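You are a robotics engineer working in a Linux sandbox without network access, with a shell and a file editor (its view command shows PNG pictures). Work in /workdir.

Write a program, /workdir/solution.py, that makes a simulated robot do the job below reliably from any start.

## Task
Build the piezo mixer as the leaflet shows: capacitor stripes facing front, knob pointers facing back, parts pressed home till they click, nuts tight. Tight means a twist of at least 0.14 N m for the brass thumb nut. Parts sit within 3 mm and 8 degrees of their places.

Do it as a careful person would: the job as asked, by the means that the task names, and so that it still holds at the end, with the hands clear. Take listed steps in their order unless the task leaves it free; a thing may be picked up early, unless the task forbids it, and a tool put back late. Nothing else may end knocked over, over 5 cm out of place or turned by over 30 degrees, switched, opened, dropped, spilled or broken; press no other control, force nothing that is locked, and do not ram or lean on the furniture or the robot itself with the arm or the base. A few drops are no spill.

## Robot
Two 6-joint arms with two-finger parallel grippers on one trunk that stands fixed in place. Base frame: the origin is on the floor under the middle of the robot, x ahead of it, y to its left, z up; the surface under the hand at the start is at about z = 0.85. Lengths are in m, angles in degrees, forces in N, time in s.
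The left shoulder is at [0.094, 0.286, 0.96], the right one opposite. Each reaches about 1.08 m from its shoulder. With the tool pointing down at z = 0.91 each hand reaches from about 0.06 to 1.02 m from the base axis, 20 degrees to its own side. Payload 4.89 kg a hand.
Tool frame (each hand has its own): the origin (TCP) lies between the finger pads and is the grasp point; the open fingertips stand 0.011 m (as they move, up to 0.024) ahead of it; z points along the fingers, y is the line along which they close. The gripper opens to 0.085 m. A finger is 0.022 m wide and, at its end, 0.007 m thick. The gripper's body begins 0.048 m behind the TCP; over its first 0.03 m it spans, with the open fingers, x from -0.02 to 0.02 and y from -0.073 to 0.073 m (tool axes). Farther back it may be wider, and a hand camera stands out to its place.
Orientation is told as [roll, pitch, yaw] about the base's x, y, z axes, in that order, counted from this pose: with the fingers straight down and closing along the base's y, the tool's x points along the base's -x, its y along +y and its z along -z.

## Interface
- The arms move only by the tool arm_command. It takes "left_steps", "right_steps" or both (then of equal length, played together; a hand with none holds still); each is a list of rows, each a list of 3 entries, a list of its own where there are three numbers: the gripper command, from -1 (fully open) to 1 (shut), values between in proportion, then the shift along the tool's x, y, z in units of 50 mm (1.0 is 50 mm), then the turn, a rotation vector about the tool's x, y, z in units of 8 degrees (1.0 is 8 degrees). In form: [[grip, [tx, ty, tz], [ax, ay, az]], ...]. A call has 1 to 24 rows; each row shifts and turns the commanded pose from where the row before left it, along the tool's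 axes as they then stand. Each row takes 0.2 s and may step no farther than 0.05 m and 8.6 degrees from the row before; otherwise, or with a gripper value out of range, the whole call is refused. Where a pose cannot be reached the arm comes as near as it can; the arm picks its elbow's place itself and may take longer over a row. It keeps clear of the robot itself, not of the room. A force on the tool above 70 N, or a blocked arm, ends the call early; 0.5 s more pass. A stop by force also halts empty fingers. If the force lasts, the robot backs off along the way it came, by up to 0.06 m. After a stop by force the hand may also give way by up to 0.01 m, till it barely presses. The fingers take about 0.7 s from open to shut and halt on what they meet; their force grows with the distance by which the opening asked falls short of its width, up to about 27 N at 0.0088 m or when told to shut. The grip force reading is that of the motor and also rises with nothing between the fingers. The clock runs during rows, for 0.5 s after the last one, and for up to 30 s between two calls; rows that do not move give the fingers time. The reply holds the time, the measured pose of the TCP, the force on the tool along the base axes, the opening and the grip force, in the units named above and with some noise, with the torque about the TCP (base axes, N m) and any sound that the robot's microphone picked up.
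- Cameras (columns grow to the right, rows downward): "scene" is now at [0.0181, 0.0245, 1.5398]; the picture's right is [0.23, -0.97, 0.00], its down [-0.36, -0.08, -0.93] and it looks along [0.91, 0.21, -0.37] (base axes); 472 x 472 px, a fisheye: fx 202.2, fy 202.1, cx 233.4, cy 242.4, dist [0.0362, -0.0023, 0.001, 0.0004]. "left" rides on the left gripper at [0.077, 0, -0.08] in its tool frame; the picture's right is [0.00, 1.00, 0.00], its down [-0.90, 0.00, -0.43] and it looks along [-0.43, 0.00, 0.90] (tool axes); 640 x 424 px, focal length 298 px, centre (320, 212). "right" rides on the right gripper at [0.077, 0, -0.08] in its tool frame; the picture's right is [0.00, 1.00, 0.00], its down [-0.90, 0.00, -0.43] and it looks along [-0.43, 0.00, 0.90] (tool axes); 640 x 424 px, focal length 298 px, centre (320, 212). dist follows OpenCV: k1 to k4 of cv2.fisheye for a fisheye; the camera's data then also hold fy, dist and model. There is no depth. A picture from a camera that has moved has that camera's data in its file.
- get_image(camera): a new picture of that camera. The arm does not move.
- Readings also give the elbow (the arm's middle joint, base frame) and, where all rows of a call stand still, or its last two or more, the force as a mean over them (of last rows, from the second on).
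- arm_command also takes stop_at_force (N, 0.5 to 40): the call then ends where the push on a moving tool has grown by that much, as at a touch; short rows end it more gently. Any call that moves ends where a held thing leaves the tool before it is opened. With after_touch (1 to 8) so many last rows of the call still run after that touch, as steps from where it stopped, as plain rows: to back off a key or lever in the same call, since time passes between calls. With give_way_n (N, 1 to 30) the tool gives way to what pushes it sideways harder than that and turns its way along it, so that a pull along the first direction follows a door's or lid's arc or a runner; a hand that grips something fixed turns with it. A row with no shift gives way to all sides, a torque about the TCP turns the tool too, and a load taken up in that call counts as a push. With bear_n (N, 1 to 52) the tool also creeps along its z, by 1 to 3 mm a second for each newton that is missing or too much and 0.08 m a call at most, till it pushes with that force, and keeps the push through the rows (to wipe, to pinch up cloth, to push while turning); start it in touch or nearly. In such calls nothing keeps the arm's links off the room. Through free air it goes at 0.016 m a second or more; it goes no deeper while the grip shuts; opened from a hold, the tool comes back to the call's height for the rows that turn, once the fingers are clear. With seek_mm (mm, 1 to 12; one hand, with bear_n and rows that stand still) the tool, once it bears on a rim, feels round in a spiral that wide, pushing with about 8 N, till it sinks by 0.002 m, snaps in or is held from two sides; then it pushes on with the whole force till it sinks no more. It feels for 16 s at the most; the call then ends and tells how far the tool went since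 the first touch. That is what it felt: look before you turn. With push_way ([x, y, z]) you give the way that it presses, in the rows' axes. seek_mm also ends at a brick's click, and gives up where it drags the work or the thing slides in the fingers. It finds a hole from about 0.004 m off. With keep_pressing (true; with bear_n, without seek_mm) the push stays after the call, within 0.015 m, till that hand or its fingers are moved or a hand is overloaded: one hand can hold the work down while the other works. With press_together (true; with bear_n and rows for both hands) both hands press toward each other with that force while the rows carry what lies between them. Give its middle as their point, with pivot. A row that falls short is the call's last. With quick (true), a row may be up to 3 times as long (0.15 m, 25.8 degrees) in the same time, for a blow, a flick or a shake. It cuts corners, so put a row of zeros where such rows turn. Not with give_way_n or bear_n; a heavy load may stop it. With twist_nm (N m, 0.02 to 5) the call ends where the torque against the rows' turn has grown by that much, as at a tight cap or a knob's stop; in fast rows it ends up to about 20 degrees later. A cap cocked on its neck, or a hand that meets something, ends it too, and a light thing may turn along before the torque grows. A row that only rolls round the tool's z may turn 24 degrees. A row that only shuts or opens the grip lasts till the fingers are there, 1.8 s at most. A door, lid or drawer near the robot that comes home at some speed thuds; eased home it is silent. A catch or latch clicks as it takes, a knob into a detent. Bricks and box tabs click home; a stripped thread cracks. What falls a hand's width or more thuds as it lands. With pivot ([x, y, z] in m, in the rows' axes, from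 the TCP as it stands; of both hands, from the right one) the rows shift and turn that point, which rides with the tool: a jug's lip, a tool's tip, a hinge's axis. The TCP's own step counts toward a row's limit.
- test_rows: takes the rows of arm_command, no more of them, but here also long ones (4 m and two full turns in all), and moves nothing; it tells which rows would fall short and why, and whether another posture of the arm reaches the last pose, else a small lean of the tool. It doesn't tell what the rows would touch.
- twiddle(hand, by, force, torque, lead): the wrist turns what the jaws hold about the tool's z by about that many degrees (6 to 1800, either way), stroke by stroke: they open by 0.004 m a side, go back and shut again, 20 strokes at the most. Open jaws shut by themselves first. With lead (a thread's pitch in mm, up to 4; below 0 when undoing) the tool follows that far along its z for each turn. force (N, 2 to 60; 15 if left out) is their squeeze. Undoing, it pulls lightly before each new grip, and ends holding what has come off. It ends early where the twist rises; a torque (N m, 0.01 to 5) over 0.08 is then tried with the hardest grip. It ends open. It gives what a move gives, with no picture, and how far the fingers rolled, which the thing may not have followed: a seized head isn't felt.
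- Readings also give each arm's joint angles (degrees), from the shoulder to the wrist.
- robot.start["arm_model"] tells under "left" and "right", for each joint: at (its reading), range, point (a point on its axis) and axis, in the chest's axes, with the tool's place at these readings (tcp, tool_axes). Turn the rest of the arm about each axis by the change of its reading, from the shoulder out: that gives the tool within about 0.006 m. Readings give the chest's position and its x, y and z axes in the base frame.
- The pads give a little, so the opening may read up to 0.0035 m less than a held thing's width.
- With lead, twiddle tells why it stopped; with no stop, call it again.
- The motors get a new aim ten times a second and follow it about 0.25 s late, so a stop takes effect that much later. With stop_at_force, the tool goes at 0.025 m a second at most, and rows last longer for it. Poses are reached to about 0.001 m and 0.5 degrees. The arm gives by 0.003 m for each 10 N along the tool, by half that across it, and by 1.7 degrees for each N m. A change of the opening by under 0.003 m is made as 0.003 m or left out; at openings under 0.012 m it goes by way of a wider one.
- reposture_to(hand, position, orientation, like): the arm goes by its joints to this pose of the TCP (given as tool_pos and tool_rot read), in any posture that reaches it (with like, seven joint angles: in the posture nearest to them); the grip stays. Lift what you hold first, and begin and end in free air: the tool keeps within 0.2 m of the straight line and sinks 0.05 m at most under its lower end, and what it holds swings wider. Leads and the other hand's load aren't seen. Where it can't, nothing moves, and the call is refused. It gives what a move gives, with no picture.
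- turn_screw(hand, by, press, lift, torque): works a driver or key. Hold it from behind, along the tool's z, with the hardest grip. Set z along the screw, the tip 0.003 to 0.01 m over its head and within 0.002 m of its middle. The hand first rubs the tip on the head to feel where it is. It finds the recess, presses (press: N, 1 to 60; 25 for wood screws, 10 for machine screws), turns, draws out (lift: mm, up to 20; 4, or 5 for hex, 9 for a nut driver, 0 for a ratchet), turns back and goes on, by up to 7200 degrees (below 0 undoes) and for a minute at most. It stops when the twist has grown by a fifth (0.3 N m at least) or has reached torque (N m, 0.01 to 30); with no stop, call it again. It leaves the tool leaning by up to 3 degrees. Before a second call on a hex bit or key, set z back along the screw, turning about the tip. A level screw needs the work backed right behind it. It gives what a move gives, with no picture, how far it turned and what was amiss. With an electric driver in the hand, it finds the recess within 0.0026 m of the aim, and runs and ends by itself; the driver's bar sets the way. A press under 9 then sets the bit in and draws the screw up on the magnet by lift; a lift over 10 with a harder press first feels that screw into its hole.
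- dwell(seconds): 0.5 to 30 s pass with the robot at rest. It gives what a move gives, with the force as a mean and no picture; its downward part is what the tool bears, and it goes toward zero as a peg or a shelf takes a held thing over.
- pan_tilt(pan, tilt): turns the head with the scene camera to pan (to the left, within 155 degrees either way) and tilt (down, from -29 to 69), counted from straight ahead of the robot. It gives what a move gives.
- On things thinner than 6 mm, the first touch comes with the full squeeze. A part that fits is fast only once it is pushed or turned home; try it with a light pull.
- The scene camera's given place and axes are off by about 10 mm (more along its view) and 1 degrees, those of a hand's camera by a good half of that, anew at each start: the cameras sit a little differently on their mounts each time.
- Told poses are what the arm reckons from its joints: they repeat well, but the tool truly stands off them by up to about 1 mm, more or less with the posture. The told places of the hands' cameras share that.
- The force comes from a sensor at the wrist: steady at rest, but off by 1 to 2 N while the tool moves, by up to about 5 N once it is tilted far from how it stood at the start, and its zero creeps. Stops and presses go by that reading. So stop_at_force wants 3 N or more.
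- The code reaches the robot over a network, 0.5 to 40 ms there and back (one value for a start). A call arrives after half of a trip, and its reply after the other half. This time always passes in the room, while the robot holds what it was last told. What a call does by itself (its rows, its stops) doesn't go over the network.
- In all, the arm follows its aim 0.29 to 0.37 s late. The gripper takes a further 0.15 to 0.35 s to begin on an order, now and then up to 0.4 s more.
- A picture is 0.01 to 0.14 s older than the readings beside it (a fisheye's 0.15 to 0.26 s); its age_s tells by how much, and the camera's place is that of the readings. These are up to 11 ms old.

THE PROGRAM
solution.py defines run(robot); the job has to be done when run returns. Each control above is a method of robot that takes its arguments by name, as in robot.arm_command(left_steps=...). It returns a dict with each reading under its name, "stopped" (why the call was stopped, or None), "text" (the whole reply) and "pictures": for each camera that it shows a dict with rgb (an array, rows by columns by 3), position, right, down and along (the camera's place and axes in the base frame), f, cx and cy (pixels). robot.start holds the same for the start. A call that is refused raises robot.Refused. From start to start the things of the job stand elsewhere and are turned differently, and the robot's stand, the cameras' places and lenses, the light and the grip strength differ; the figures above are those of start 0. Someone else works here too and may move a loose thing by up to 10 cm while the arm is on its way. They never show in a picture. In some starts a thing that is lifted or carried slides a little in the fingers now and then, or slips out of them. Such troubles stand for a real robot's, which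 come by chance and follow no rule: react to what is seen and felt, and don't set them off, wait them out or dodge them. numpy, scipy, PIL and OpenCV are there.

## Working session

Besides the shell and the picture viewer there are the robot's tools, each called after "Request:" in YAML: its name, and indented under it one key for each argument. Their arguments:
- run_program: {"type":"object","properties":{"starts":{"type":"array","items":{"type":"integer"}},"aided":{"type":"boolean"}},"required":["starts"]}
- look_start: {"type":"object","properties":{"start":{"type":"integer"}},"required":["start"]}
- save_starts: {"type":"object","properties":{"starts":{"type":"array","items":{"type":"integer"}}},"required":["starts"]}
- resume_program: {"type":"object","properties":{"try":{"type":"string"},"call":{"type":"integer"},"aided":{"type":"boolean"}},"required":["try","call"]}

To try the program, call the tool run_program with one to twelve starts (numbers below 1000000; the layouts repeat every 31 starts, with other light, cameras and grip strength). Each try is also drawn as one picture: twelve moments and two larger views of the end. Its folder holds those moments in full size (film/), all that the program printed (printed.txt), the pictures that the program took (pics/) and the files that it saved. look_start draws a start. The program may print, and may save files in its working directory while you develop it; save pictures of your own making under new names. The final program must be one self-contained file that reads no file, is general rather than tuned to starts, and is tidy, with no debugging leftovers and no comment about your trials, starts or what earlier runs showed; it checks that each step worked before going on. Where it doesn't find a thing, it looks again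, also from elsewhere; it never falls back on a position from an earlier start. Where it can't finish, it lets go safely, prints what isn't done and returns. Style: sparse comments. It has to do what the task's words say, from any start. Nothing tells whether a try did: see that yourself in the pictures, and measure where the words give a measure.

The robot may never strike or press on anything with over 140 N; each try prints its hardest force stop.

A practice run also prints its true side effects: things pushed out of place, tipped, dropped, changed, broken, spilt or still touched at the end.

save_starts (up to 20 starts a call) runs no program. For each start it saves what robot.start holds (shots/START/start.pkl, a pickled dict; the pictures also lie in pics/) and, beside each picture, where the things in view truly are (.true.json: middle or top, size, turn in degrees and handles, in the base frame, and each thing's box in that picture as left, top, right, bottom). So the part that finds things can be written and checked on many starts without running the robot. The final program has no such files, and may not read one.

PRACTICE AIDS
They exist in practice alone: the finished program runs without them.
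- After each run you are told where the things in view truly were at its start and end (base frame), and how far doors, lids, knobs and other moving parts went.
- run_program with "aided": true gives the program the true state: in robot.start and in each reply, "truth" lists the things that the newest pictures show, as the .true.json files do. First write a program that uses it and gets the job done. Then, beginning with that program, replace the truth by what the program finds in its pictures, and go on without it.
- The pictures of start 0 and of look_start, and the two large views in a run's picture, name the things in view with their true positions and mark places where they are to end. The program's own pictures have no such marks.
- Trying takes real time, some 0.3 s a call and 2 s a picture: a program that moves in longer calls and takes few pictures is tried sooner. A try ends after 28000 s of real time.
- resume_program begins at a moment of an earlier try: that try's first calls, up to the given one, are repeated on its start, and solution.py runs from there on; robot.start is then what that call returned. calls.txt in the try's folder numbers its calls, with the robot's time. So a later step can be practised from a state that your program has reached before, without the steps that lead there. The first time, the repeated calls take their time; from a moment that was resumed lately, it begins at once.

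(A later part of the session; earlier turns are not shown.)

```bash
cd /workdir && cat src/10_kin.py src/15_colour.py src/20_shape.py src/25_parts.py
```

```text
import copy
import functools
import math

import cv2
import numpy as np
from scipy.optimize import linear_sum_assignment
from scipy.spatial.transform import Rotation

MM = 0.001
TABLE = 0.85
EX, EY, EZ = np.eye(3)
DOWN = np.diag([-1.0, 1.0, -1.0])
SIDE = {"left": 1, "right": -1}
JOINT_LOW = np.array([-165, -90, 10, -60, 12, -171])
JOINT_HIGH = np.array([165, 107, 158, 268, 165, 171])


class Trouble(Exception):
    """A step didn't go as planned."""


def rot(axis, degrees):
    return cv2.Rodrigues(np.asarray(axis, float) * math.radians(degrees))[0]


def rotvec(R):
    return Rotation.from_matrix(R).as_rotvec(degrees=True)


def unit(v):
    return v / (np.linalg.norm(v, axis=-1, keepdims=True) + 1e-12)


def pose(p=(0, 0, 0), R=None):
    T = np.eye(4)
    T[:3, 3] = p
    if R is not None:
        T[:3, :3] = R
    return T


def inv(T):
    return pose(-T[:3, :3].T @ T[:3, 3], T[:3, :3].T)


def apply(T, points):
    return np.asarray(points) @ T[:3, :3].T + T[:3, 3]


def shifted(T, by):
    T = np.array(T)
    T[..., :3, 3] += by
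    return T


def gap_between(A, B):
    """How far apart two poses are, in m and degrees."""
    return np.linalg.norm(A[:3, 3] - B[:3, 3]), np.linalg.norm(rotvec(A[:3, :3].T @ B[:3, :3]))


def line(A, B, step=0.04, turn=7.5):
    """Poses from A (left out) to B."""
    distance, angle = gap_between(A, B)
    count = max(1, math.ceil(distance / step), math.ceil(angle / turn))
    axis = rotvec(A[:3, :3].T @ B[:3, :3])
    return [pose(A[:3, 3] + t * (B[:3, 3] - A[:3, 3]), A[:3, :3] @ rot(axis, t)) for t in np.arange(1, count + 1) / count]


def dot(a, b):
    return (a * b).sum(-1)


def shoulder(side):
    return np.array([0.06, 0.42 * SIDE[side], 0.96])


def joints_for(side, T):
    """Joint angles (degrees) of tool poses, and whether each lies in range."""
    s = SIDE[side]
    T = np.asarray(T).reshape(-1, 4, 4)
    x, z = T[:, :3, 0], T[:, :3, 2]
    wrist = T[:, :3, 3] - 0.242 * z - shoulder(side)
    r = np.maximum(np.hypot(wrist[:, 0], wrist[:, 1]), 0.135)
    head = np.arctan2(wrist[:, 1], wrist[:, 0]) + s * np.arcsin(0.134 / r)
    out = np.stack([np.cos(head), np.sin(head), 0 * head], 1)
    across = np.cross(EZ, out)
    link = unit(np.cross(z, across))
    a, b = dot(wrist - 0.1 * link, out), (wrist - 0.1 * link)[:, 2]
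    elbow = np.arccos(np.clip((a * a + b * b - 0.425**2 - 0.392**2) / (2 * 0.425 * 0.392), -1, 1))
    lift = np.arctan2(a, b) - np.arctan2(0.392 * np.sin(elbow), 0.425 + 0.392 * np.cos(elbow))
    bend = lift + elbow + np.pi / 2 - np.arctan2(dot(link, out), link[:, 2])
    bend = (bend + 1.35) % (2 * np.pi) - 1.35
    swing = np.pi / 2 + np.arcsin(np.clip(s * dot(z, across), -1, 1))
    spin = s * np.arctan2(dot(np.cross(link, x), z), -dot(link, x))
    q = np.degrees(np.stack([-s * head, lift, elbow, bend, swing, spin], 1))
    return q, ((q > JOINT_LOW) & (q < JOINT_HIGH)).all(1) & (r > 0.2)


def chain(side, q):
    """Tool poses and the corner points of the arm at joint angles."""
    s = SIDE[side]
    q = np.radians(np.asarray(q, float).reshape(-1, 6))
    head = -s * q[:, 0]
    out = np.stack([np.cos(head), np.sin(head), 0 * head], 1)
    across = np.cross(EZ, out)

    def leaning(angle):
        return out * np.sin(angle)[:, None] + EZ * np.cos(angle)[:, None]

    inward = -s * across
    top = shoulder(side) + 0.138 * inward
    elbow = top + 0.425 * leaning(q[:, 1])
    fore = elbow - 0.131 * inward
    fore_end = fore + 0.392 * leaning(q[:, 1] + q[:, 2])
    knee = fore_end + 0.127 * inward
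    link = leaning(q[:, 1] + q[:, 2] + np.pi / 2 - q[:, 3])
    wrist = knee + 0.1 * link
    z = np.cross(across, link) * np.sin(q[:, 4:5]) + inward * np.cos(q[:, 4:5])
    x = -link * np.cos(q[:, 5:]) + s * np.cross(z, link) * np.sin(q[:, 5:])
    T = np.tile(np.eye(4), (len(q), 1, 1))
    T[:, :3] = np.stack([x, np.cross(z, x), z, wrist + 0.242 * z], -1)
    return T, np.stack([top, elbow, fore, fore_end, knee, wrist], 1)


# Colours relative to the mat's: redness, blueness and log brightness, then the lower triangle of their spread.
PAINTS = {
    "mat": (-0.001, 0.001, 0.005, 0.015, 0, 0.013, 0.002, 0.004, 0.132),
    "pad": (0.136, 0.002, -0.569, 0.023, -0.002, 0.017, 0.219, 0.114, 0.422),
    "paper": (0.159, -0.007, 0.686, 0.013, -0.002, 0.013, 0, 0.003, 0.155),
    "black": (0.095, -0.01, -0.617, 0.071, 0.002, 0.035, 0.217, 0.017, 0.356),
    "board": (-0.145, -0.14, -0.489, 0.099, 0.03, 0.024, 0.108, -0.02, 0.256),
    "red": (0.535, -0.017, 0.037, 0.068, -0.003, 0.014, 0.004, 0.004, 0.157),
    "yellow": (0.271, -0.22, 0.427, 0.028, -0.029, 0.026, 0.027, 0.016, 0.161),
    "green": (-0.154, -0.185, -0.172, 0.047, 0.024, 0.023, 0.064, -0.022, 0.154),
    "blue": (-0.036, 0.214, -0.041, 0.031, -0.019, 0.029, 0.067, 0.026, 0.154),
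    "white": (0.16, -0.018, 0.58, 0.024, 0.001, 0.022, 0.085, 0.062, 0.3),
    "steel": (0.083, -0.014, -0.089, 0.064, 0.004, 0.024, 0.303, 0.047, 0.271),
    "brass": (0.25, -0.156, -0.026, 0.064, -0.015, 0.03, 0.16, 0.076, 0.195),
    "teal": (-0.118, -0.002, -0.46, 0.072, 0.003, 0.029, 0.161, 0.244, 0.394),
    "purple": (0.214, 0.102, -0.056, 0.049, 0.025, 0.064, -0.108, -0.168, 0.223),
    "lid": (0.15, -0.025, 0.1, 0.035, 0.01, 0.025, 0.1, 0, 0.25),
    "orange": (0.417, -0.128, 0.285, 0.043, -0.02, 0.015, 0.049, -0.005, 0.151),
    "grey": (0.159, -0.007, 0.686, 0.013, -0.002, 0.013, 0, 0.003, 0.155),
    "cream": (0.196, -0.065, 0.805, 0.015, -0.004, 0.014, 0.005, 0.005, 0.16),
    "contacts": (0.151, -0.112, -0.17, 0.06, -0.02, 0.024, 0.089, 0.001, 0.194),
    "pink": (0.31, 0.031, 0.476, 0.016, 0, 0.012, -0.024, -0.012, 0.184),
}
PAINT = {name: index for index, name in enumerate(PAINTS)}
BIN_LOW, BIN_STEP, BINS = np.float32([-0.7, -0.7, -2.4]), np.float32([0.0175, 0.0175, 0.15]), (96, 80, 28)


def likelihoods():
    """Log likelihoods of colour codes: for each paint, and for a pixel that probably shows that paint."""
    centres = BIN_LOW + BIN_STEP * (np.indices(BINS, np.float32).reshape(3, -1).T + 0.5)
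    rows = []
    for numbers in PAINTS.values():
        root = np.zeros((3, 3))
        root[np.tril_indices(3)] = numbers[3:]
        distance = (((centres - numbers[:3]) @ np.linalg.inv(root).T) ** 2).sum(1)
        rows.append(0.075 / root.diagonal().prod() * (1 + distance / 4) ** -3.5)
    rows = np.float32(rows)
    other = 0.1 * rows.mean(0) + 0.02
    return np.log(rows + 0.5 * other), np.log(0.8 * rows + other)


LIKELIHOOD, GROUND = likelihoods()


def disc(radius):
    return cv2.getStructuringElement(cv2.MORPH_ELLIPSE, (2 * radius + 1, 2 * radius + 1))


def mat_tint(rgb):
    """The mat's colour, with green as 1, in a picture that shows much of it."""
    rgb = rgb[rgb[..., 1] > 35] + 1
    ratio = rgb / rgb[:, 1:2]
    ratio = ratio[(np.abs(np.log(ratio) - (-0.5, 0, 0)) < 0.27).all(1)]
    return np.median(ratio, 0) if len(ratio) > 1000 else np.float32([0.6, 1, 1])


def colour_features(rgb, tint):
    """Each pixel's colour relative to that of the mat around it."""
    rgb = cv2.GaussianBlur(rgb, (0, 0), 0.6) / np.float32(tint)
    total = rgb.sum(2) + 25
    chroma, level = (rgb[..., ::2] - rgb[..., 1:2]) / total[..., None], np.log(total)
    mat = cv2.erode(np.float32(np.abs(chroma).max(2) < 0.04), disc(2))
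    small = cv2.resize(np.dstack([mat * level, mat]), None, fx=0.125, fy=0.125, interpolation=cv2.INTER_AREA)
    near = cv2.GaussianBlur(small, (0, 0), 4) + 0.05 * cv2.GaussianBlur(small, (0, 0), 16)
    near += 0.01 * small.mean((0, 1)) + np.float32([1e-4 * level.mean(), 1e-4])
    return np.dstack([chroma, level - cv2.resize(near[..., 0] / near[..., 1], level.shape[::-1])])


def colour_codes(rgb, tint):
    bins = ((colour_features(rgb, tint) - BIN_LOW) / BIN_STEP).astype(np.int32)
    return np.ravel_multi_index(np.moveaxis(bins, 2, 0), BINS, mode="clip").astype(np.int32)


class Solid:
    """A convex prism in mm: an outline in x, y between two heights."""

    def __init__(self, outline, low, high, paint, at=None, seen=True):
        self.outline, self.low, self.high = np.array(outline, float) * MM, low * MM, high * MM
        self.paint, self.seen = paint, seen
        self.at = np.eye(4) if at is None else at
        self.flat = high - low < 0.3

    def moved(self, T):
        twin = copy.copy(self)
        twin.at = T @ self.at
        return twin

    def sides(self):
        a, b = self.outline, np.roll(self.outline, -1, 0)
        return a, b, unit(np.c_[b[:, 1] - a[:, 1], a[:, 0] - b[:, 0], 0 * a[:, 0]])

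    def corners(self):
        return apply(self.at, [(x, y, z) for x, y in self.outline for z in (self.low, self.high)])

    def planes(self):
        a, _, n = self.sides()
        every = 3 if len(a) > 12 else 1
        normals = np.r_[n[::every], [EZ, -EZ]]
        offsets = np.r_[dot(n[:, :2], a)[::every] * (0.97 if every > 1 else 1), self.high, -self.low]
        if every > 1:
            offsets[:-2] += 0.03 * normals[:-2, :2] @ a.mean(0)
        normals = normals @ self.at[:3, :3].T
        planes = np.c_[normals, offsets + normals @ self.at[:3, 3]]
        return planes[np.arange(14) % len(planes)]

    def edges(self, step):
        """Rows of point, direction, both faces' normals, and whether it shows only as an outline."""
        a, b, n = self.sides()
        rows = []

        def add(p, q, n1, n2, only_outline=False):
            count = max(1, round(np.linalg.norm(q - p) / step))
            for t in (np.arange(count) + 0.5) / count:
                rows.append(np.r_[p + t * (q - p), unit(q - p), n1, n2, only_outline])

        for i in range(len(a)):
            add(np.r_[a[i], self.high], np.r_[b[i], self.high], EZ, EZ if self.flat else n[i])
            if not self.flat:
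                add(np.r_[b[i], self.low], np.r_[a[i], self.low], -EZ, n[i])
                add(np.r_[a[i], self.low], np.r_[a[i], self.high], n[i - 1], n[i], n[i - 1] @ n[i] > 0.8)
        rows = np.array(rows)
        rows[:, :12] = (rows[:, :12].reshape(-1, 3) @ self.at[:3, :3].T).reshape(-1, 12)
        rows[:, :3] += self.at[:3, 3]
        return rows

    def skin(self, step):
        """Rows of point, normal and area that cover the surface."""
        a, b, n = self.sides()

        def spread(length):
            count = max(1, round(length / step))
            return (np.arange(count) + 0.5) / count

        rows = []
        if not self.flat:
            every = max(1, min(3, round(step / np.linalg.norm(b[0] - a[0])))) if len(a) > 12 else 1
            for i in range(0, len(a), every):
                along, up = spread(np.linalg.norm(b[i] - a[i])), spread(self.high - self.low)
                area = every * np.linalg.norm(b[i] - a[i]) * (self.high - self.low) / len(along) / len(up)
                rows += [np.r_[a[i] + s * (b[i] - a[i]), self.low + t * (self.high - self.low), n[i], area]
                         for s in along for t in up]
        corner, size = a.min(0), np.ptp(a, axis=0)
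        grid = np.array([corner + size * (s, t) for s in spread(size[0]) for t in spread(size[1])])
        area = size.prod() / len(grid)
        for p in grid[(grid @ n[:, :2].T <= dot(n[:, :2], a)).all(1)]:
            rows.append(np.r_[p, self.high, EZ, area])
            if not self.flat:
                rows.append(np.r_[p, self.low, -EZ, area])
        rows = np.array(rows)
        rows[:, :3], rows[:, 3:6] = apply(self.at, rows[:, :3]), rows[:, 3:6] @ self.at[:3, :3].T
        return rows


def hull(points):
    return cv2.convexHull(np.float32(points))[:, 0]


def box(x, y, width, depth, low, high, paint, **more):
    corners = np.array([(-1, -1), (1, -1), (1, 1), (-1, 1)]) * (width / 2, depth / 2)
    return Solid(corners + (x, y), low, high, paint, **more)


def drum(x, y, across, low, high, paint, corners=None, **more):
    count = corners or (36 if across > 8 else 12)
    turn = (np.arange(count) + 0.5) * 2 * np.pi / count
    outline = np.c_[np.cos(turn), np.sin(turn)] * across / 2 + (x, y)
    return Solid(outline, low, high, paint, **more)


def spot(x, y, across, height, paint):
    return drum(x, y, across, height, height + 0.05, paint)


def patch(x, y, width, depth, height, paint, **more):
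    return box(x, y, width, depth, height, height + 0.05, paint, **more)


class Shape:
    """A rigid thing made of solids, with samples of its edges and of its surface."""

    def __init__(self, solids, edge_step=1.5, skin_step=3.0):
        self.solids = solids
        self.all_corners, self.all_planes = [s.corners() for s in solids], np.float32([s.planes() for s in solids])
        self.corners = [c for s, c in zip(solids, self.all_corners) if not s.flat]
        self.planes = self.all_planes[[not s.flat for s in solids]]
        edges = np.concatenate([s.edges(edge_step * MM) for s in solids if s.seen])
        self.edges = edges[self.depth(edges[:, :3]) > -0.2 * MM]
        skins = [s.skin(skin_step * MM) for s in solids]
        skin_of = np.repeat(np.arange(len(solids)), [len(s) for s in skins])
        self.skin = np.concatenate(skins)
        above = self.skin[:, :3] + 0.02 * MM * self.skin[:, 3:6]
        outside = self.depth(above, self.all_planes) > 0
        self.skin, self.paints = self.skin[outside], np.array([PAINT[s.paint] for s in solids])[skin_of[outside]]
        self.points = self.skin[:, :3]
        self.outer = np.concatenate(self.corners)
        self.middle = (self.outer.min(0) + self.outer.max(0)) / 2
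        self.radius = np.linalg.norm(self.outer - self.middle, axis=1).max()

    def drop_covered_skin(self):
        """Keeps only the surface that is open to the sky."""
        free = ~self.hides(self.points + MM * self.skin[:, 3:6], 10 * EZ)
        self.skin, self.paints = self.skin[free], self.paints[free]

    def depth(self, points, planes=None):
        """Signed distance (never too large) from points to the shape."""
        planes = self.planes if planes is None else planes
        points = np.asarray(points, np.float32)
        nearest = np.full(points.shape[:-1], 1.0, np.float32)
        for p in planes:
            nearest = np.minimum(nearest, (points @ p[:, :3].T - p[:, 3]).max(-1))
        return nearest

    def hides(self, points, eye):
        """Whether the shape lies between each point and the eye."""
        rays = (eye - points).astype(np.float32)
        start = points.astype(np.float32) + unit(rays) * 0.4 * MM
        hidden = np.zeros(len(points), bool)
        aside = np.linalg.norm(np.cross(unit(rays), self.middle - points), axis=1)
        for p in self.planes if (aside < self.radius).any() else ():
            speed = rays @ p[:, :3].T + 1e-12
            t = (p[:, 3] - 0.05 * MM - start @ p[:, :3].T) / speed
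            enter = np.where(speed < 0, t, 0).max(1)
            hidden |= enter < np.where(speed > 0, t, 1).min(1)
        return hidden


# Shapes in mm. The chassis' x runs to the mixer's right, its y to the back; z starts at the table.
COLOURS = ("red", "yellow", "green", "blue")
CHANNEL_X = dict(zip(COLOURS, (-80, -44, -8, 28)))
BOARD, SOCKET_TOP, SLOT_TOP, POST_TOP, STUD_TOP, SHAFT_TOP = 16, 23.6, 25, 58.5, 69.5, 71.5
CAP_SOCKETS = ((8, 52), (50, 52))
MODULE_SOCKET = (82, 12)
BATTERY_BAY = (-62, 52)
POSTS = ((-117, -62), (117, -62), (117, 62), (-117, 62))
SHAFTS = {**{c: (x, -46) for c, x in CHANNEL_X.items()}, "black": (74, -36)}
ACROSS = pose(R=np.array([EY, EZ, EX]).T)
LENS = pose((0.077, 0, -0.08), np.array([[0, -0.9031, -0.4295], [1, 0, 0], [0, -0.4295, 0.9031]]))


def chassis_solids():
    solids = [box(0, 0, 260, 150, 0, 14, "black"), box(0, 0, 252, 142, 14, BOARD, "board"),
              box(0, -73.5, 260, 3, 14, 34.5, "black")]
    for colour, x in CHANNEL_X.items():
        solids += [box(x, 0, 10, 40, BOARD, SLOT_TOP, "black"), patch(x, -27.5, 14, 7, BOARD, colour),
                   patch(x, 0, 1.8, 30, SLOT_TOP, "black")]
    for x, y in CAP_SOCKETS:
        solids += [box(x, y, 24, 24, BOARD, SOCKET_TOP, "white")]
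        solids += [spot(x, y + dy, 2.3, SOCKET_TOP, "black") for dy in (-5, 5)]
    x, y = MODULE_SOCKET
    solids += [box(x, y, 30, 30, BOARD, SOCKET_TOP, "white")]
    solids += [spot(x + dx, y + dy, 2.3, SOCKET_TOP, "black") for dx in (-9, 9) for dy in (-9, 9)]
    x, y = BATTERY_BAY
    for end in (-1, 1):
        solids += [box(x + 25.8 * end, y, 2, 31, BOARD, 22.7, "black")]
        solids += [box(x + 20 * end, y + dy, 12, 2, BOARD, 22.7, "black") for dy in (-14.6, 14.6)]
    solids += [box(x + 27.6, y, 1.4, 22, BOARD, 32, "steel")]
    for x, y in POSTS:
        solids += [drum(x, y, 11, BOARD, POST_TOP, "brass", 6), drum(x, y, 4.5, POST_TOP, STUD_TOP, "steel")]
    for x, y in SHAFTS.values():
        solids += [box(x, y, 13, 13, BOARD, 48, "teal"), drum(x, y, 8, 48, 60.5, "steel"),
                   drum(x, y, 5.8, 60.5, SHAFT_TOP, "steel"), box(x, -64, 16, 16, BOARD, 32, "black")]
    return solids


def panel_solids():
    solids = [box(0, 0, 260.5, 150.3, 0.4, 2, "grey"), box(0, 6.5, 52, 29.4, 2, 21.7, "black"),
              patch(0, 6.5, 47, 25, 21.7, "cream")]
    solids += [spot(x, y, 6, 2, "black") for x, y in POSTS]
    solids += [spot(x, y, 10.6, 2, "black") for x, y in SHAFTS.values()]
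    return solids + [patch(x, -66, 20, 6, 2, colour) for colour, x in CHANNEL_X.items()]


def battery_solids():
    return [box(-7, 0, 32, 26, 0, 17, "teal"), box(16, 0, 14, 26, 0, 17, "white"),
            box(24.5, 0, 3, 18, 5.5, 11.5, "steel", seen=False)]


def capacitor_solids():
    """The stripe faces -y; z starts at the can's foot."""
    arc = [(11 * math.sin(a), -11 * math.cos(a)) for a in np.radians(np.linspace(-32, 32, 5))]
    return [drum(0, 0, 21.2, 0, 24.8, "purple"), Solid([*arc, (4.5, -7.2), (-4.5, -7.2)], 0.3, 24.9, "white"),
            spot(0, 0, 17, 24.9, "lid"),
            drum(0, -5, 1.8, -7, 0, "steel", seen=False), drum(0, 5, 1.8, -7, 0, "steel", seen=False)]


def module_solids():
    pins = [drum(x, y, 1.8, -7, 0, "brass", seen=False) for x in (-9, 9) for y in (-9, 9)]
    return [box(0, 0, 27.8, 27.8, 0, 16.3, "orange"), *pins]


def card_solids(colour):
    """The faces lie along x; z starts at the collar's foot."""
    return [box(0, 0, 11.6, 34, 5.9, 27.2, colour), box(0, 0, 10, 40, 0, 3, "black"),
            box(0, 0, 1.6, 38.3, 3, 27.5, "board"), box(0, 0, 1.4, 29.3, -7.8, 0, "contacts")]


def nut_solids():
    return [drum(0, 0, 20, 0, 10, "brass"), spot(0, 0, 5.3, 10, "black")]


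def knob_solids(colour):
    """The pointer faces +y."""
    across = 26 if colour == "black" else 19
    return [drum(0, 0, across, 0, 16, colour), patch(0, across / 4, 2.6, across / 2, 16, "white"),
            box(0, across / 2, 2.6, 0.8, 2, 16, "white", seen=False), drum(0, 0, 6, -0.4, 0, "black", seen=False)]


def rack_solids():
    slits = [patch(x, 41.5, 2, 30, 14, "black") for x in (-49.5, -16.5, 16.5, 49.5)]
    return [box(0, 0, 136, 124, 0, 3, "pink"), box(0, -35.5, 136, 53, 3, 14, "pink"), box(0, 41, 136, 42, 3, 14, "pink"), *slits]


def finger_reach(opening):
    """How far the fingertips stand ahead of the TCP."""
    return (np.sqrt(57.5**2 - (opening / MM / 2 - 5.5) ** 2) - 33) * MM


def fingertip_solids(opening):
    half, tip = opening / MM / 2, finger_reach(opening) / MM
    corner = [(6 + 5 * math.cos(a), tip - 5 + 5 * math.sin(a)) for a in np.radians((0, 30, 60, 90))]
    outline = [(-11, tip - 37.5), (11, tip - 37.5), *corner, *[(-x, z) for x, z in corner[::-1]]]
    upright = pose(R=rot(EX, 90))
    layers = ((half, half + 1.4), (half + 1.4, half + 6.6))
    return [Solid(outline, *sorted((s * a, s * b)), "pad", at=upright) for s in (-1, 1) for a, b in layers]


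def finger_solids(opening, shut=None):
    """Both fingers with their links, as they sweep from opening to shut; the first four are the fingertips."""
    shut = opening if shut is None else shut
    inner, half, tip, back = shut / MM / 2, opening / MM / 2, finger_reach(shut) / MM, finger_reach(opening) / MM
    layers = ((11, [(inner, back - 38), (half + 8, back - 38), (half + 7, tip), (inner, tip)]),
              (10, [(half + 6, back - 47), (half + 31, back - 47), (half + 10, back - 13), (half + 6, back - 10)]),
              (14, [(inner, back - 51), (half + 32, back - 57), (half + 31, back - 47), (half + 22, back - 33),
                    (inner, back - 37)]),
              (20, [(6, -90), (62, -90), (max(62, half + 31), -72), (half + 31, back - 54), (inner, back - 50),
                    (6, -70)]))
    return [Solid(hull(np.array(outline) * (s, 1)), -width, width, "pad", at=ACROSS)
            for width, outline in layers for s in (-1, 1)]


def body_solids():
    return [box(0, 0, 60, 76, -142, -68, "pad"), drum(0, 0, 78, -150, -90, "pad"), box(-38, 0, 26, 32, -117, -78, "pad"),
            box(0, 0, 30, 30, -28, 2, "pad", at=LENS), box(55, 0, 60, 16, -125, -95, "pad")]
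```

```bash
cd /workdir && cat src/30_fit.py src/40_find.py src/45_bench.py
```

```text
def twist_pose(twist):
    return pose(twist[:3], cv2.Rodrigues(np.array(twist[3:], float))[0])


def pose_twist(T):
    return np.r_[T[:3, 3], np.radians(rotvec(T[:3, :3]))]


def adjoint(T):
    R = T[:3, :3]
    return np.block([[R, np.cross(T[:3, 3], R.T).T], [np.zeros((3, 3)), R]])


def spread(mm, degrees):
    """The information matrix of a pose that is known to so many mm and degrees."""
    return np.diag(1 / np.r_[np.ones(3) * mm * MM, np.radians(np.ones(3) * degrees)] ** 2)


class View:
    """A picture of a hand camera."""

    def __init__(self, picture, mount, tint=None):
        axes = np.stack([picture["right"], picture["down"], picture["along"]], 1)
        self.told = pose(picture["position"], Rotation.from_matrix(axes).as_matrix())
        self.mount = mount
        self.f, self.centre = picture["f"], np.array([picture["cx"], picture["cy"]]) - 0.5
        self.rgb = np.asarray(picture["rgb"], np.float32)
        self.size = np.array(self.rgb.shape[1::-1])
        self.tint = mat_tint(self.rgb) if tint is None else tint
        self.code = colour_codes(self.rgb, self.tint)
        self.hands, self.known = [], []
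        u, v = np.meshgrid(*((np.arange(0.5, n, 2) - c) / self.f for n, c in zip(self.size, self.centre)))
        self.rays = np.float32(np.dstack([u, v, 1 + 0 * u]))

    @property
    def camera(self):
        return self.told @ self.mount

    def pixels(self, local):
        return local[..., :2] / np.maximum(local[..., 2:], 0.01) * self.f + self.centre

    def project(self, points):
        return self.pixels(apply(inv(self.camera), points))

    def inside(self, px, margin=2):
        return ((px > margin) & (px < self.size - 1 - margin)).all(-1)

    def expect(self, known):
        """Draws known things into the view: they hide what lies behind them, and explain their own colours."""
        self.known = self.hands + known
        nearness = np.maximum(self.rays @ np.float32(self.camera[2, :3] / (TABLE - self.camera[2, 3])), 0.5)
        paint = np.full(nearness.shape, PAINT["mat"], np.uint8)
        for shape, T in self.known:
            into = inv(self.camera) @ T
            normals = shape.all_planes[..., :3] @ into[:3, :3].T
            offsets = shape.all_planes[..., 3] + normals @ into[:3, 3]
            for solid, corners, n, d in zip(shape.solids, shape.all_corners, normals, offsets):
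                local = apply(into, corners)
                px = self.pixels(local) / 2 if local[:, 2].min() > 0 else np.array([(0, 0), self.size])
                (u0, v0), (u1, v1) = np.clip([px.min(0), px.max(0) + 2], 0, self.size // 2).astype(int)
                if u1 > u0 and v1 > v0 and local[:, 2].max() > 0 and (d < 0).any():
                    window = np.s_[v0:v1, u0:u1]
                    crossing = np.tensordot(np.float32(n / (d + 1e-12)[:, None]), self.rays[window], (1, 2))
                    entry = crossing[d < 0].min(0)
                    front = (entry > crossing[d >= 0].max(0)) & (entry > nearness[window])
                    nearness[window][front], paint[window][front] = entry[front], PAINT[solid.paint]
        self.depth, self.paint = (cv2.resize(a, self.size, interpolation=cv2.INTER_NEAREST) for a in (1 / nearness, paint))
        ground = GROUND[self.paint, self.code]
        self.ground = np.where(cv2.dilate(self.paint, disc(2)) > 0, cv2.dilate(ground, disc(2)), ground)

    def evidence(self, shape, poses):
        """For each pose: the log odds of the shape's colours, summed over its pixels, and how many of these show."""
        poses = np.float32(poses).reshape(-1, 4, 4)
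        skin, to_camera = np.float32(shape.skin), np.float32(inv(self.camera)) @ poses
        turn = to_camera[:, :3, :3].transpose(0, 2, 1)
        local = skin[:, :3] @ turn + to_camera[:, None, :3, 3]
        depth = np.maximum(local[..., 2], 0.01)
        area = np.maximum(-np.einsum("npk,npk->np", skin[:, 3:6] @ turn, local), 0) * skin[:, 6] * self.f**2 / depth**3
        u, v = ((local[..., k] / depth * self.f + (self.centre[k] + 0.5)).astype(np.int32) for k in (0, 1))
        shown = (u >= 0) & (u < self.size[0]) & (v >= 0) & (v < self.size[1])
        pixel = (v * self.size[0] + u) * shown
        area *= shown & (depth < self.depth.take(pixel) + 6 * MM)
        odds = LIKELIHOOD.take(shape.paints * LIKELIHOOD.shape[1] + self.code.take(pixel)) - self.ground.take(pixel)
        return (np.clip(odds, -2, 2) * area).sum(1), area.sum(1)

    def edge_samples(self, shape, T):
        """Indices of the shape's edge samples that this view shows."""
        to_camera = inv(self.camera) @ T
        eye = inv(to_camera)[:3, 3]
        rows = shape.edges
        ray = unit(eye - rows[:, :3])
        first, second = dot(ray, rows[:, 6:9]), dot(ray, rows[:, 9:12])
        shown = np.where(rows[:, 12] > 0, first * second < 0, np.maximum(first, second) > 0.12)
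        local = apply(to_camera, rows[:, :3])
        index = np.flatnonzero(shown & self.inside(self.pixels(local), 4) & (local[:, 2] > 0.03))
        for other, at in [(shape, T), *self.known]:
            into = inv(at) @ T
            index = index[~other.hides(apply(into, rows[index, :3]), apply(into, eye))]
        return index

    def match(self, shape, T, index, reach):
        """For edge samples: the offset to the picture's edge, its weight, and its change with a camera-frame twist."""
        to_camera = inv(self.camera) @ T
        rows = shape.edges[index]
        local = apply(to_camera, rows[:, :3])
        px = self.pixels(local)
        along = unit(self.pixels(local + 1e-4 * rows[:, 3:6] @ to_camera[:3, :3].T) - px)
        normal = along[:, ::-1] * (1, -1)
        steps = np.arange(-2 * math.ceil(2 * reach + 1.5), 2 * math.ceil(2 * reach + 1.5) + 1) / 2
        across = px[:, None] + steps[:, None] * normal[:, None]
        profile = sum(cv2.remap(self.rgb, (across + s * along[:, None]).astype(np.float32), None, cv2.INTER_LINEAR)
                      for s in (-1, 0, 1)) / 3
        change = profile[:, 4:] + profile[:, 3:-1] - profile[:, 1:-3] - profile[:, :-4]
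        strength, steps = np.linalg.norm(change, axis=2) / 2, steps[3:-3]
        before, peak, after = strength[:, :-2], strength[:, 1:-1], strength[:, 2:]
        merit = ((peak >= before) & (peak > after)) * peak / (peak + 25) * np.exp(-0.5 * (steps / reach) ** 2)
        best = merit.argmax(1)
        before, peak, after = (v[np.arange(len(best)), best] for v in (before, peak, after))
        offset = steps[best] + 0.25 * np.clip((before - after) / (before - 2 * peak + after - 1e-6), -1, 1)
        weight = (merit.max(1) > 0) * peak**2 / (peak**2 + 14**2)
        slope = np.c_[normal, -dot(normal, local[:, :2]) / local[:, 2]] * self.f / local[:, 2:]
        return offset, weight, np.c_[slope, np.cross(local, slope)]

    def equations(self, shape, T, index, reach):
        """Normal equations for a camera-frame twist of the shape, and the share of its edges that are found."""
        if len(index) < 8:
            return np.zeros((6, 6)), np.zeros(6), 0.0
        offset, weight, jacobian = self.match(shape, T, index, reach)
        found = float(np.mean(weight * np.exp(-0.5 * (offset / 0.8) ** 2)))
        weight = weight / (1 + (offset / (0.6 * reach)) ** 2) ** 2
        return jacobian.T * weight @ jacobian, jacobian.T @ (weight * offset), found


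def fit_edges(views, shape, T, prior, reaches=(3, 2, 1.2, 0.8), anchor=None):
    """Refines a pose; prior tells how well the anchor (T itself if none) is known, in the shape's axes."""
    anchor = T if anchor is None else anchor
    for reach in reaches:
        samples = [view.edge_samples(shape, T) for view in views]
        for _ in range(3):
            H, g, found = prior.copy(), -prior @ pose_twist(inv(anchor) @ T), 0.0
            for view, index in zip(views, samples):
                h, b, share = view.equations(shape, T, index, reach)
                A = adjoint(inv(view.camera) @ T)
                H, g, found = H + A.T @ h @ A, g + A.T @ b, found + share * len(index)
            T = T @ twist_pose(np.linalg.solve(H, g))
    return T, found / max(1, sum(map(len, samples)))


def rough_mount(view, tips):
    """The shift of a camera on its mount that lays the fingertips' edges on those in its picture."""
    tool = view.told @ inv(LENS)
    index = view.edge_samples(tips, tool)[::2]
    local = apply(inv(LENS), tips.edges[index, :3])
    along = unit(view.pixels(local + 1e-4 * tips.edges[index, 3:6] @ LENS[:3, :3]) - view.pixels(local))
    grey = cv2.GaussianBlur(np.log(view.rgb.mean(2) + 20), (0, 0), 1.0)
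    gradient = np.dstack([cv2.Sobel(grey, -1, 1, 0), cv2.Sobel(grey, -1, 0, 1)]) / 8
    gradient /= np.linalg.norm(gradient, axis=2, keepdims=True) + 0.03
    best = np.zeros(3)
    for reach, step in ((15, 1.0), (1, 0.25)):
        axis = np.arange(-reach, reach + step, step) * MM
        shifts = best + np.stack(np.meshgrid(axis, axis, axis), -1).reshape(-1, 3)
        px = view.pixels(local - shifts[:, None]).astype(np.float32)
        found = cv2.remap(gradient, px, None, cv2.INTER_LINEAR)
        best = shifts[np.abs(dot(found, along[:, ::-1] * (1, -1))).mean(1).argmax()]
    return pose(best)


RANDOM = np.random.default_rng(0)


class Form:
    """What a kind of thing looks like, and how it can lie: turned by one of rests, the usual one first."""

    def __init__(self, solids, paint, step, rests=(np.eye(3),), spin=0, yaw=1, stand=0):
        self.shape, self.sketch = Shape(solids, min(2, step / 2), step / 2), Shape(solids, 99, step)
        self.paint, self.rests = PAINT[paint], rests
        self.spin, self.yaw, self.stand = spin, yaw, stand * MM
        self.middle, self.radius = self.shape.middle, self.shape.radius
        self.large = self.radius > 0.05
        if self.large:
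            self.shape.drop_covered_skin()
            self.sketch.drop_covered_skin()
        self.body = Shape([s for s in solids if s.seen], 99, 1.5 * step).points
        main = self.sketch.skin[self.sketch.paints == self.paint]
        self.area, self.heart = main[:, 6].sum() / (1.5 if self.large else 3), main[:, :3].mean(0)

    def gap(self, poses, ground):
        """How far the thing is above the table, or above the relief of what lies there; pins may sink into that."""
        poses = np.reshape(poses, (-1, 4, 4))
        gap = (poses[:, 2, :3] @ self.shape.outer.T).min(1) + poses[:, 2, 3] - TABLE - self.stand
        if ground is None:
            return gap
        points = self.body @ poses[:, :3, :3].transpose(0, 2, 1) + poses[:, None, :3, 3]
        inner = 0.85 * points + 0.15 * points.mean(1, keepdims=True)
        return np.minimum(gap, (points[..., 2] - ground.under(inner, 0)).min(1))

    def rested(self, poses, ground=None, level=True):
        """The poses lifted out of the ground; level ones are also let down on it."""
        gap = self.gap(poses, ground)
        return shifted(poses, -(gap if level else np.minimum(gap, 0))[:, None] * EZ)

    def at(self, centres, turns):
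        poses = np.tile(np.eye(4), (len(turns), 1, 1))
        poses[:, :3, :3], poses[:, :3, 3] = turns, centres - turns @ self.middle
        return poses

    def lying(self, point, rests, step, ground=None):
        """Level poses at a point, at every so many degrees."""
        turns = np.array([rot(EZ, yaw) @ rest for rest in rests for yaw in range(0, 360, step)])
        return self.rested(self.at(point, turns), ground)

    def play(self, mm, degrees, level):
        """How far a pose may be off: mm and degrees along the base's axes, then degrees about its own axis."""
        free, tilt = not level or self.stand > 0, min(degrees, 0.1 * mm / self.radius)
        return np.array([mm, mm, free * min(mm, 3), free * tilt, free * tilt, self.yaw * degrees, 2 * self.spin * degrees])

    def settled(self, T, ground):
        """The pose set level on the ground if it nearly is, and whether it is."""
        up = T[2, :3]
        level = max([*np.eye(3), *-np.eye(3), self.spin * unit(up * (1, 1, 0))], key=up.dot)
        upright = self.at(apply(T, self.middle), (T[:3, :3] @ Rotation.align_vectors(up, level)[0].as_matrix())[None])
        if level @ up > math.cos(math.radians(6)) and abs(self.gap(upright, ground)[0]) < 3 * MM:
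            return self.rested(upright, ground)[0], True
        return T, False


def evidence(views, shape, poses):
    return sum(np.array(view.evidence(shape, poses)) for view in views)


def likeness(views, form, T):
    """The mean log odds of a thing's pixels, from -2 to 2, and their number."""
    odds, area = evidence(views, form.shape, T)[:, 0]
    return odds / (area + 20), area


def climb(views, form, shape, seeds, play, ground=None, axes=np.eye(3), brood=240):
    """The pose that best explains the colours; play is a first step: mm and degrees along axes, then spin."""
    poses, value = seeds, evidence(views, shape, seeds)[0]
    for keep, scale in ((24, 1), (16, 0.8), (10, 0.6), (6, 0.4), (3, 0.3), (2, 0.2), (1, 0.12), (1, 0.07)):
        best = np.argsort(-value)[:keep]
        poses, value = poses[best], value[best]
        parents = np.repeat(poses, brood // keep, 0)
        noise = RANDOM.standard_normal((len(parents), 7)) * play * scale
        turn, spin = (Rotation.from_rotvec(v, degrees=True).as_matrix() for v in (noise[:, 3:6] @ axes.T, noise[:, 6:] * EZ))
        centres = parents[:, :3, :3] @ form.middle + parents[:, :3, 3] + MM * noise[:, :3] @ axes.T
        children = form.at(centres, turn @ parents[:, :3, :3] @ spin)
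        if ground is not None:
            children = form.rested(children, ground, level=play[2] == 0)
        values = np.c_[value, evidence(views, shape, children)[0].reshape(len(poses), -1)]
        family = np.concatenate([poses[:, None], children.reshape(len(poses), -1, 4, 4)], 1)
        poses, value = family[np.arange(len(poses)), values.argmax(1)], values.max(1)
    return poses[0], value[0]


def information(form, T, play, axes=np.eye(3)):
    """A play as climb takes it, as an information matrix in the thing's axes."""
    into = adjoint(inv(T) @ pose(apply(T, form.middle), axes))
    covariance = into @ np.linalg.inv(spread(np.maximum(play[:3], 0.05), np.maximum(play[3:6], 0.03))) @ into.T
    covariance[5, 5] += math.radians(play[6]) ** 2
    return np.linalg.inv(covariance)


def sightings(views, form):
    """Points where the views show patches of a thing's main colour, the best first."""
    found = []
    for view in views:
        odds = LIKELIHOOD[form.paint].take(view.code) - view.ground
        mask = (odds > 1) & (view.depth < 0.6) & ~np.isin(view.paint, (PAINT["pad"], PAINT["paper"]))
        mask = cv2.morphologyEx(np.uint8(mask), cv2.MORPH_OPEN, np.ones((2, 2), np.uint8))
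        count, label, _, centres = cv2.connectedComponentsWithStats(cv2.dilate(mask, disc(3)))
        for area, centre in zip(np.bincount(label[mask > 0], minlength=count)[1:], centres[1:]):
            ray = view.camera[:3, :3] @ np.r_[(centre - view.centre) / view.f, 1]
            depth = view.depth[int(centre[1]), int(centre[0])] - 0.01 / max(-ray[2], 0.1)
            share = area * (depth / view.f) ** 2 / form.area
            if 0.06 < share < 3 and unit(ray)[2] < -0.5:
                found.append((abs(math.log(share)), view.camera[:3, 3] + depth * ray))
    points = []
    for _, point in sorted(found, key=lambda f: f[0]):
        if all(np.linalg.norm(point - other) > form.radius for other in points):
            points.append(point)
    return points


def pose_near(views, form, point, ground=None, hints=()):
    """The likeliest pose of a thing whose main colour shows at a point, and whether it rests level."""
    step = 0.2 * form.radius / MM
    flat, free = form.play(step, 10, True) * (1, 1, 0, 0, 0, 1, 1), form.play(step, 12, False)
    tries = []
    for rests, handicap in ((form.rests[:1], 0), (form.rests[1:], 0.08))[:len(form.rests)]:
        seeds = form.lying(point, rests, 20)
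        seeds = form.rested(shifted(seeds, seeds[:, :3, :3] @ (form.middle - form.heart)), ground)
        tries.append((*climb(views, form, form.sketch, seeds, flat, ground), handicap))
    if ground is not None:
        tumbled = form.at(point + RANDOM.normal(0, 3 * MM, (600, 3)), Rotation.random(600, RANDOM).as_matrix())
        for seeds in (np.array([T for T, _, _ in tries] + list(hints)), form.rested(tumbled, ground, level=False)):
            T, _ = climb(views, form, form.sketch, seeds, free, ground)
            tries.append((*climb(views, form, form.sketch, T[None], free / 2, ground), 0.15))
    return form.settled(max(tries, key=lambda t: t[1] - t[2] * abs(t[1]))[0], ground)


def refit(views, form, T, play, ground=None, axes=np.eye(3), any_spin=False):
    """Refines a pose by colours, then by edges; also gives the share of its edges that are found."""
    spins = np.array([pose(R=rot(EZ, angle)) for angle in range(0, 360 if any_spin and form.spin else 1, 10)])
    T, _ = climb(views, form, form.sketch, T @ spins, play, ground, axes, brood=72 if form.large else 240)
    if not form.large:
        T, _ = climb(views, form, form.shape, T[None], play / 3, ground, axes, brood=48)
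    return fit_edges(views, form.shape, T, information(form, T, play, axes), (3, 2, 1.2, 0.8)[not form.large:])


GRID = np.stack(np.meshgrid(np.arange(0.1, 1.35, 0.005), np.arange(-0.5, 1, 0.005), [TABLE], indexing="ij"), -1)[:, :, 0]


class Thing:
    def __init__(self, name, form):
        self.name, self.form = name, form
        self.pose, self.level, self.last_seen, self.inspected, self.home = None, True, None, False, None

    @property
    def middle(self):
        return apply(self.pose, self.form.middle)

    @property
    def askew(self):
        """Whether a small thing lies otherwise than is usual for it."""
        return not self.form.large and not (self.level and abs(self.pose[2, :3] @ self.form.rests[0][2]) > 0.9)

    def lose(self):
        if self.pose is not None:
            self.pose, self.last_seen, self.inspected = None, self.middle, False


def table_map(views, paint):
    """The cells of the table's plane that show a paint in some view."""
    cells = np.zeros(GRID.shape[:2], np.uint8)
    for view in views:
        mask = np.uint8((LIKELIHOOD[PAINT[paint]] > LIKELIHOOD.min(0) + 1.5).take(view.code))
        cells |= cv2.remap(mask, np.float32(view.project(GRID)), None, cv2.INTER_NEAREST)
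    return cv2.morphologyEx(cells, cv2.MORPH_OPEN, disc(2))


def mat_edges(views):
    """The x of the mat's front and back and the y of its right and left, as far as the views show it."""
    count, label, stats, _ = cv2.connectedComponentsWithStats(table_map(views, "mat"))
    if count < 2:
        raise Trouble("the mat isn't in sight")
    mat = label == 1 + stats[1:, 4].argmax()
    return (*GRID[mat.sum(1) > 10, 0, 0][[0, -1]], *GRID[0, mat.sum(0) > 10, 1][[0, -1]])


class Bench:
    """What is known of the table and the things on it."""

    def __init__(self, things):
        self.things, self.furniture = things, []

    def measure(self, views):
        """Finds the mat, the walls at its left and back, the leaflet on it and the clutter to its right."""
        self.front, back, self.right, self.wall = mat_edges(views)
        x, y = GRID[..., 0], GRID[..., 1]
        paper = table_map(views, "paper") > table_map(views, "mat")
        paper &= (x > self.front + 0.2) & (y > self.right) & (y < self.wall)
        paper = cv2.morphologyEx(np.uint8(paper), cv2.MORPH_OPEN, np.ones((1, 69), np.uint8)) > 0
        rows = np.flatnonzero(paper.any(1))
        foot, left = (x[rows[0], 0] - 0.005, y[0, paper[rows[0]]].max()) if len(rows) else (back - 0.2, self.wall)
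        self.foot = foot
        foot, left, back, right, front = np.array([foot, left, back, self.right, self.front]) / MM
        solids = [box(foot + 100 + 5 * i, left - 210, 200 - 10 * i, 440, 17 * i, 17 * i + 17, "paper") for i in range(16)]
        solids += [box(back + 200, 0, 400, 2000, 0, 1000, "paper"), box(foot + 180, right - 300, 400, 600, 0, 320, "paper"),
                   box(front + 500, right - 335, 1000, 600, 0, 45, "paper")]
        self.furniture = [(Shape(solids, 2000, 2000), pose(TABLE * EZ))]

    def placed(self, *without):
        return self.furniture + [(t.form.shape, t.pose) for t in self.things if t.pose is not None and t not in without]

    def on_mat(self, point):
        return self.front < point[0] < self.foot + 0.15 and self.right < point[1] < self.wall

    def ground_at(self, point, form):
        """The relief of the large things if a small thing at a point may rest on one of them."""
        large = [(t.form.shape, t.pose) for t in self.things if t.form.large and t.pose is not None]
        near = [(shape, T) for shape, T in large if shape.depth(apply(inv(T), point)) < form.radius]
        return Relief(near, self.wall) if near and not form.large else None

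    def show(self, views, *without):
        for view in views:
            view.expect(self.placed(*without))

    def find(self, views):
        """Looks for all things whose place isn't known, the large ones first."""
        lost = [t for t in self.things if t.pose is None]
        for group in [[t] for t in lost if t.form.large] + [[t for t in lost if not t.form.large]]:
            if not group:
                continue
            self.show(views)
            sites = self.sites(views, dict.fromkeys(t.form for t in group))
            worth = [[site[t.form][0] if t.form in site else 0 for site in sites] for t in group]
            for row, column in zip(*linear_sum_assignment(worth, maximize=True)):
                if worth[row][column] > 0.3:
                    thing, (_, T, level) = group[row], sites[column][group[row].form]
                    form, play = thing.form, thing.form.play(2, 3, level)
                    turned = [T @ pose(R=rot(EZ, angle)) for angle in (0, 180)[:1 + (thing.name == "rack")]]
                    fits = [fit_edges(views, form.shape, at, information(form, at, play)) for at in turned]
                    thing.pose, thing.level = max(fits, key=lambda fit: fit[1])[0], level
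                    dbg("found", thing.name, thing.middle / MM, T[2, :3] * 10, level, round(worth[row][column], 2), ERR(thing))

    def sites(self, views, forms):
        """For each place where one of some forms may lie: how well each of them fits there, and how it would lie."""
        candidates = []
        for form in forms:
            for point in [p for p in sightings(views, form) if self.on_mat(p)][:2 if form.large else 8]:
                showing = [v for v in views if v.inside(v.project(point), -20 - 800 * form.radius)]
                T, level = pose_near(showing, form, point, self.ground_at(point, form))
                like, area = likeness(showing, form, T)
                free = not any(overlap(form, T, t.form, t.pose) for t in self.things if t.pose is not None)
                if like > 0.3 and area > 120 and free and self.on_mat(apply(T, form.middle)):
                    candidates.append((like * area, like, form, T, level))
        leaders, sites = [], []
        for odds, like, form, T, level in sorted(candidates, key=lambda c: -c[0]):
            same = [i for i, (_, other, at) in enumerate(leaders) if overlap(form, T, other, at) or overlap(other, at, form, T)]
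            if not same:
                same = [len(sites)]
                leaders.append((odds, form, T))
                sites.append({})
            sites[same[0]].setdefault(form, (like * odds / leaders[same[0]][0], T, level))
        return sites

    def review(self, view, *without):
        """Looks anew for things that a view should show and doesn't."""
        for thing in [t for t in self.things if t.pose is not None and t not in without]:
            distance = np.linalg.norm(thing.middle - view.camera[:3, 3])
            if distance < 0.4 and view.inside(view.project(thing.middle), 20):
                self.show([view], thing)
                like, area = likeness([view], thing.form, thing.pose)
                if like < -0.2 and area > 0.5 * thing.form.area * (view.f / distance) ** 2:
                    dbg("LOST", thing.name, round(like, 2), int(area), ERR(thing))
                    thing.lose()
                    self.find([view])

    def track(self, thing, views, mm, degrees):
        """Refines the pose of a thing on the table from close views; false if they show that it isn't there."""
        form, ground = thing.form, self.ground_at(thing.middle, thing.form)
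        self.show(views, thing)
        upright = thing.pose[2, 2] > 0.7
        play = form.play(mm, degrees, thing.level) * (1, 1, 1, 1, 1, 1, upright)
        T, found = refit(views, form, thing.pose, play, ground, any_spin=upright)
        like, area = likeness(views, form, T)
        dbg("  track", thing.name, DIFF(thing.pose, T), "found", round(found, 2), "like", round(like, 2), int(area), ERR(thing, T))
        if area > (6000 if form.large else 300):
            if like > 0.5 and found > 0.3:
                thing.pose = T
            else:
                thing.lose()
        return thing.pose is not None

    def relief(self, *without):
        return Relief(self.placed(*without), self.wall)

    def free_spots(self, relief):
        """Bare places on the mat, those that both hands reach best coming first."""
        points = GRID[::2, ::2].reshape(-1, 3)
        x, y = points[:, 0], points[:, 1]
        points = points[(x > self.front + 0.07) & (x < self.foot - 0.1) & (y > self.right + 0.06) & (y < self.wall - 0.2)]
        points, spots = points[relief.under(points, 56) <= TABLE + MM], []
        for point in points[np.argsort(np.hypot(points[:, 0] - 0.42, points[:, 1] - 0.03))]:
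            if len(spots) < 4 and all(np.linalg.norm(point - spot) > 0.07 for spot in spots):
                spots.append(point)
        return spots


def overlap(form, T, other, at):
    """Whether a good part of a thing would lie inside another."""
    core = 0.7 * form.body + 0.3 * form.middle
    return np.mean(other.shape.depth(apply(inv(at) @ T, core)) < -0.5 * MM) > 0.2
```

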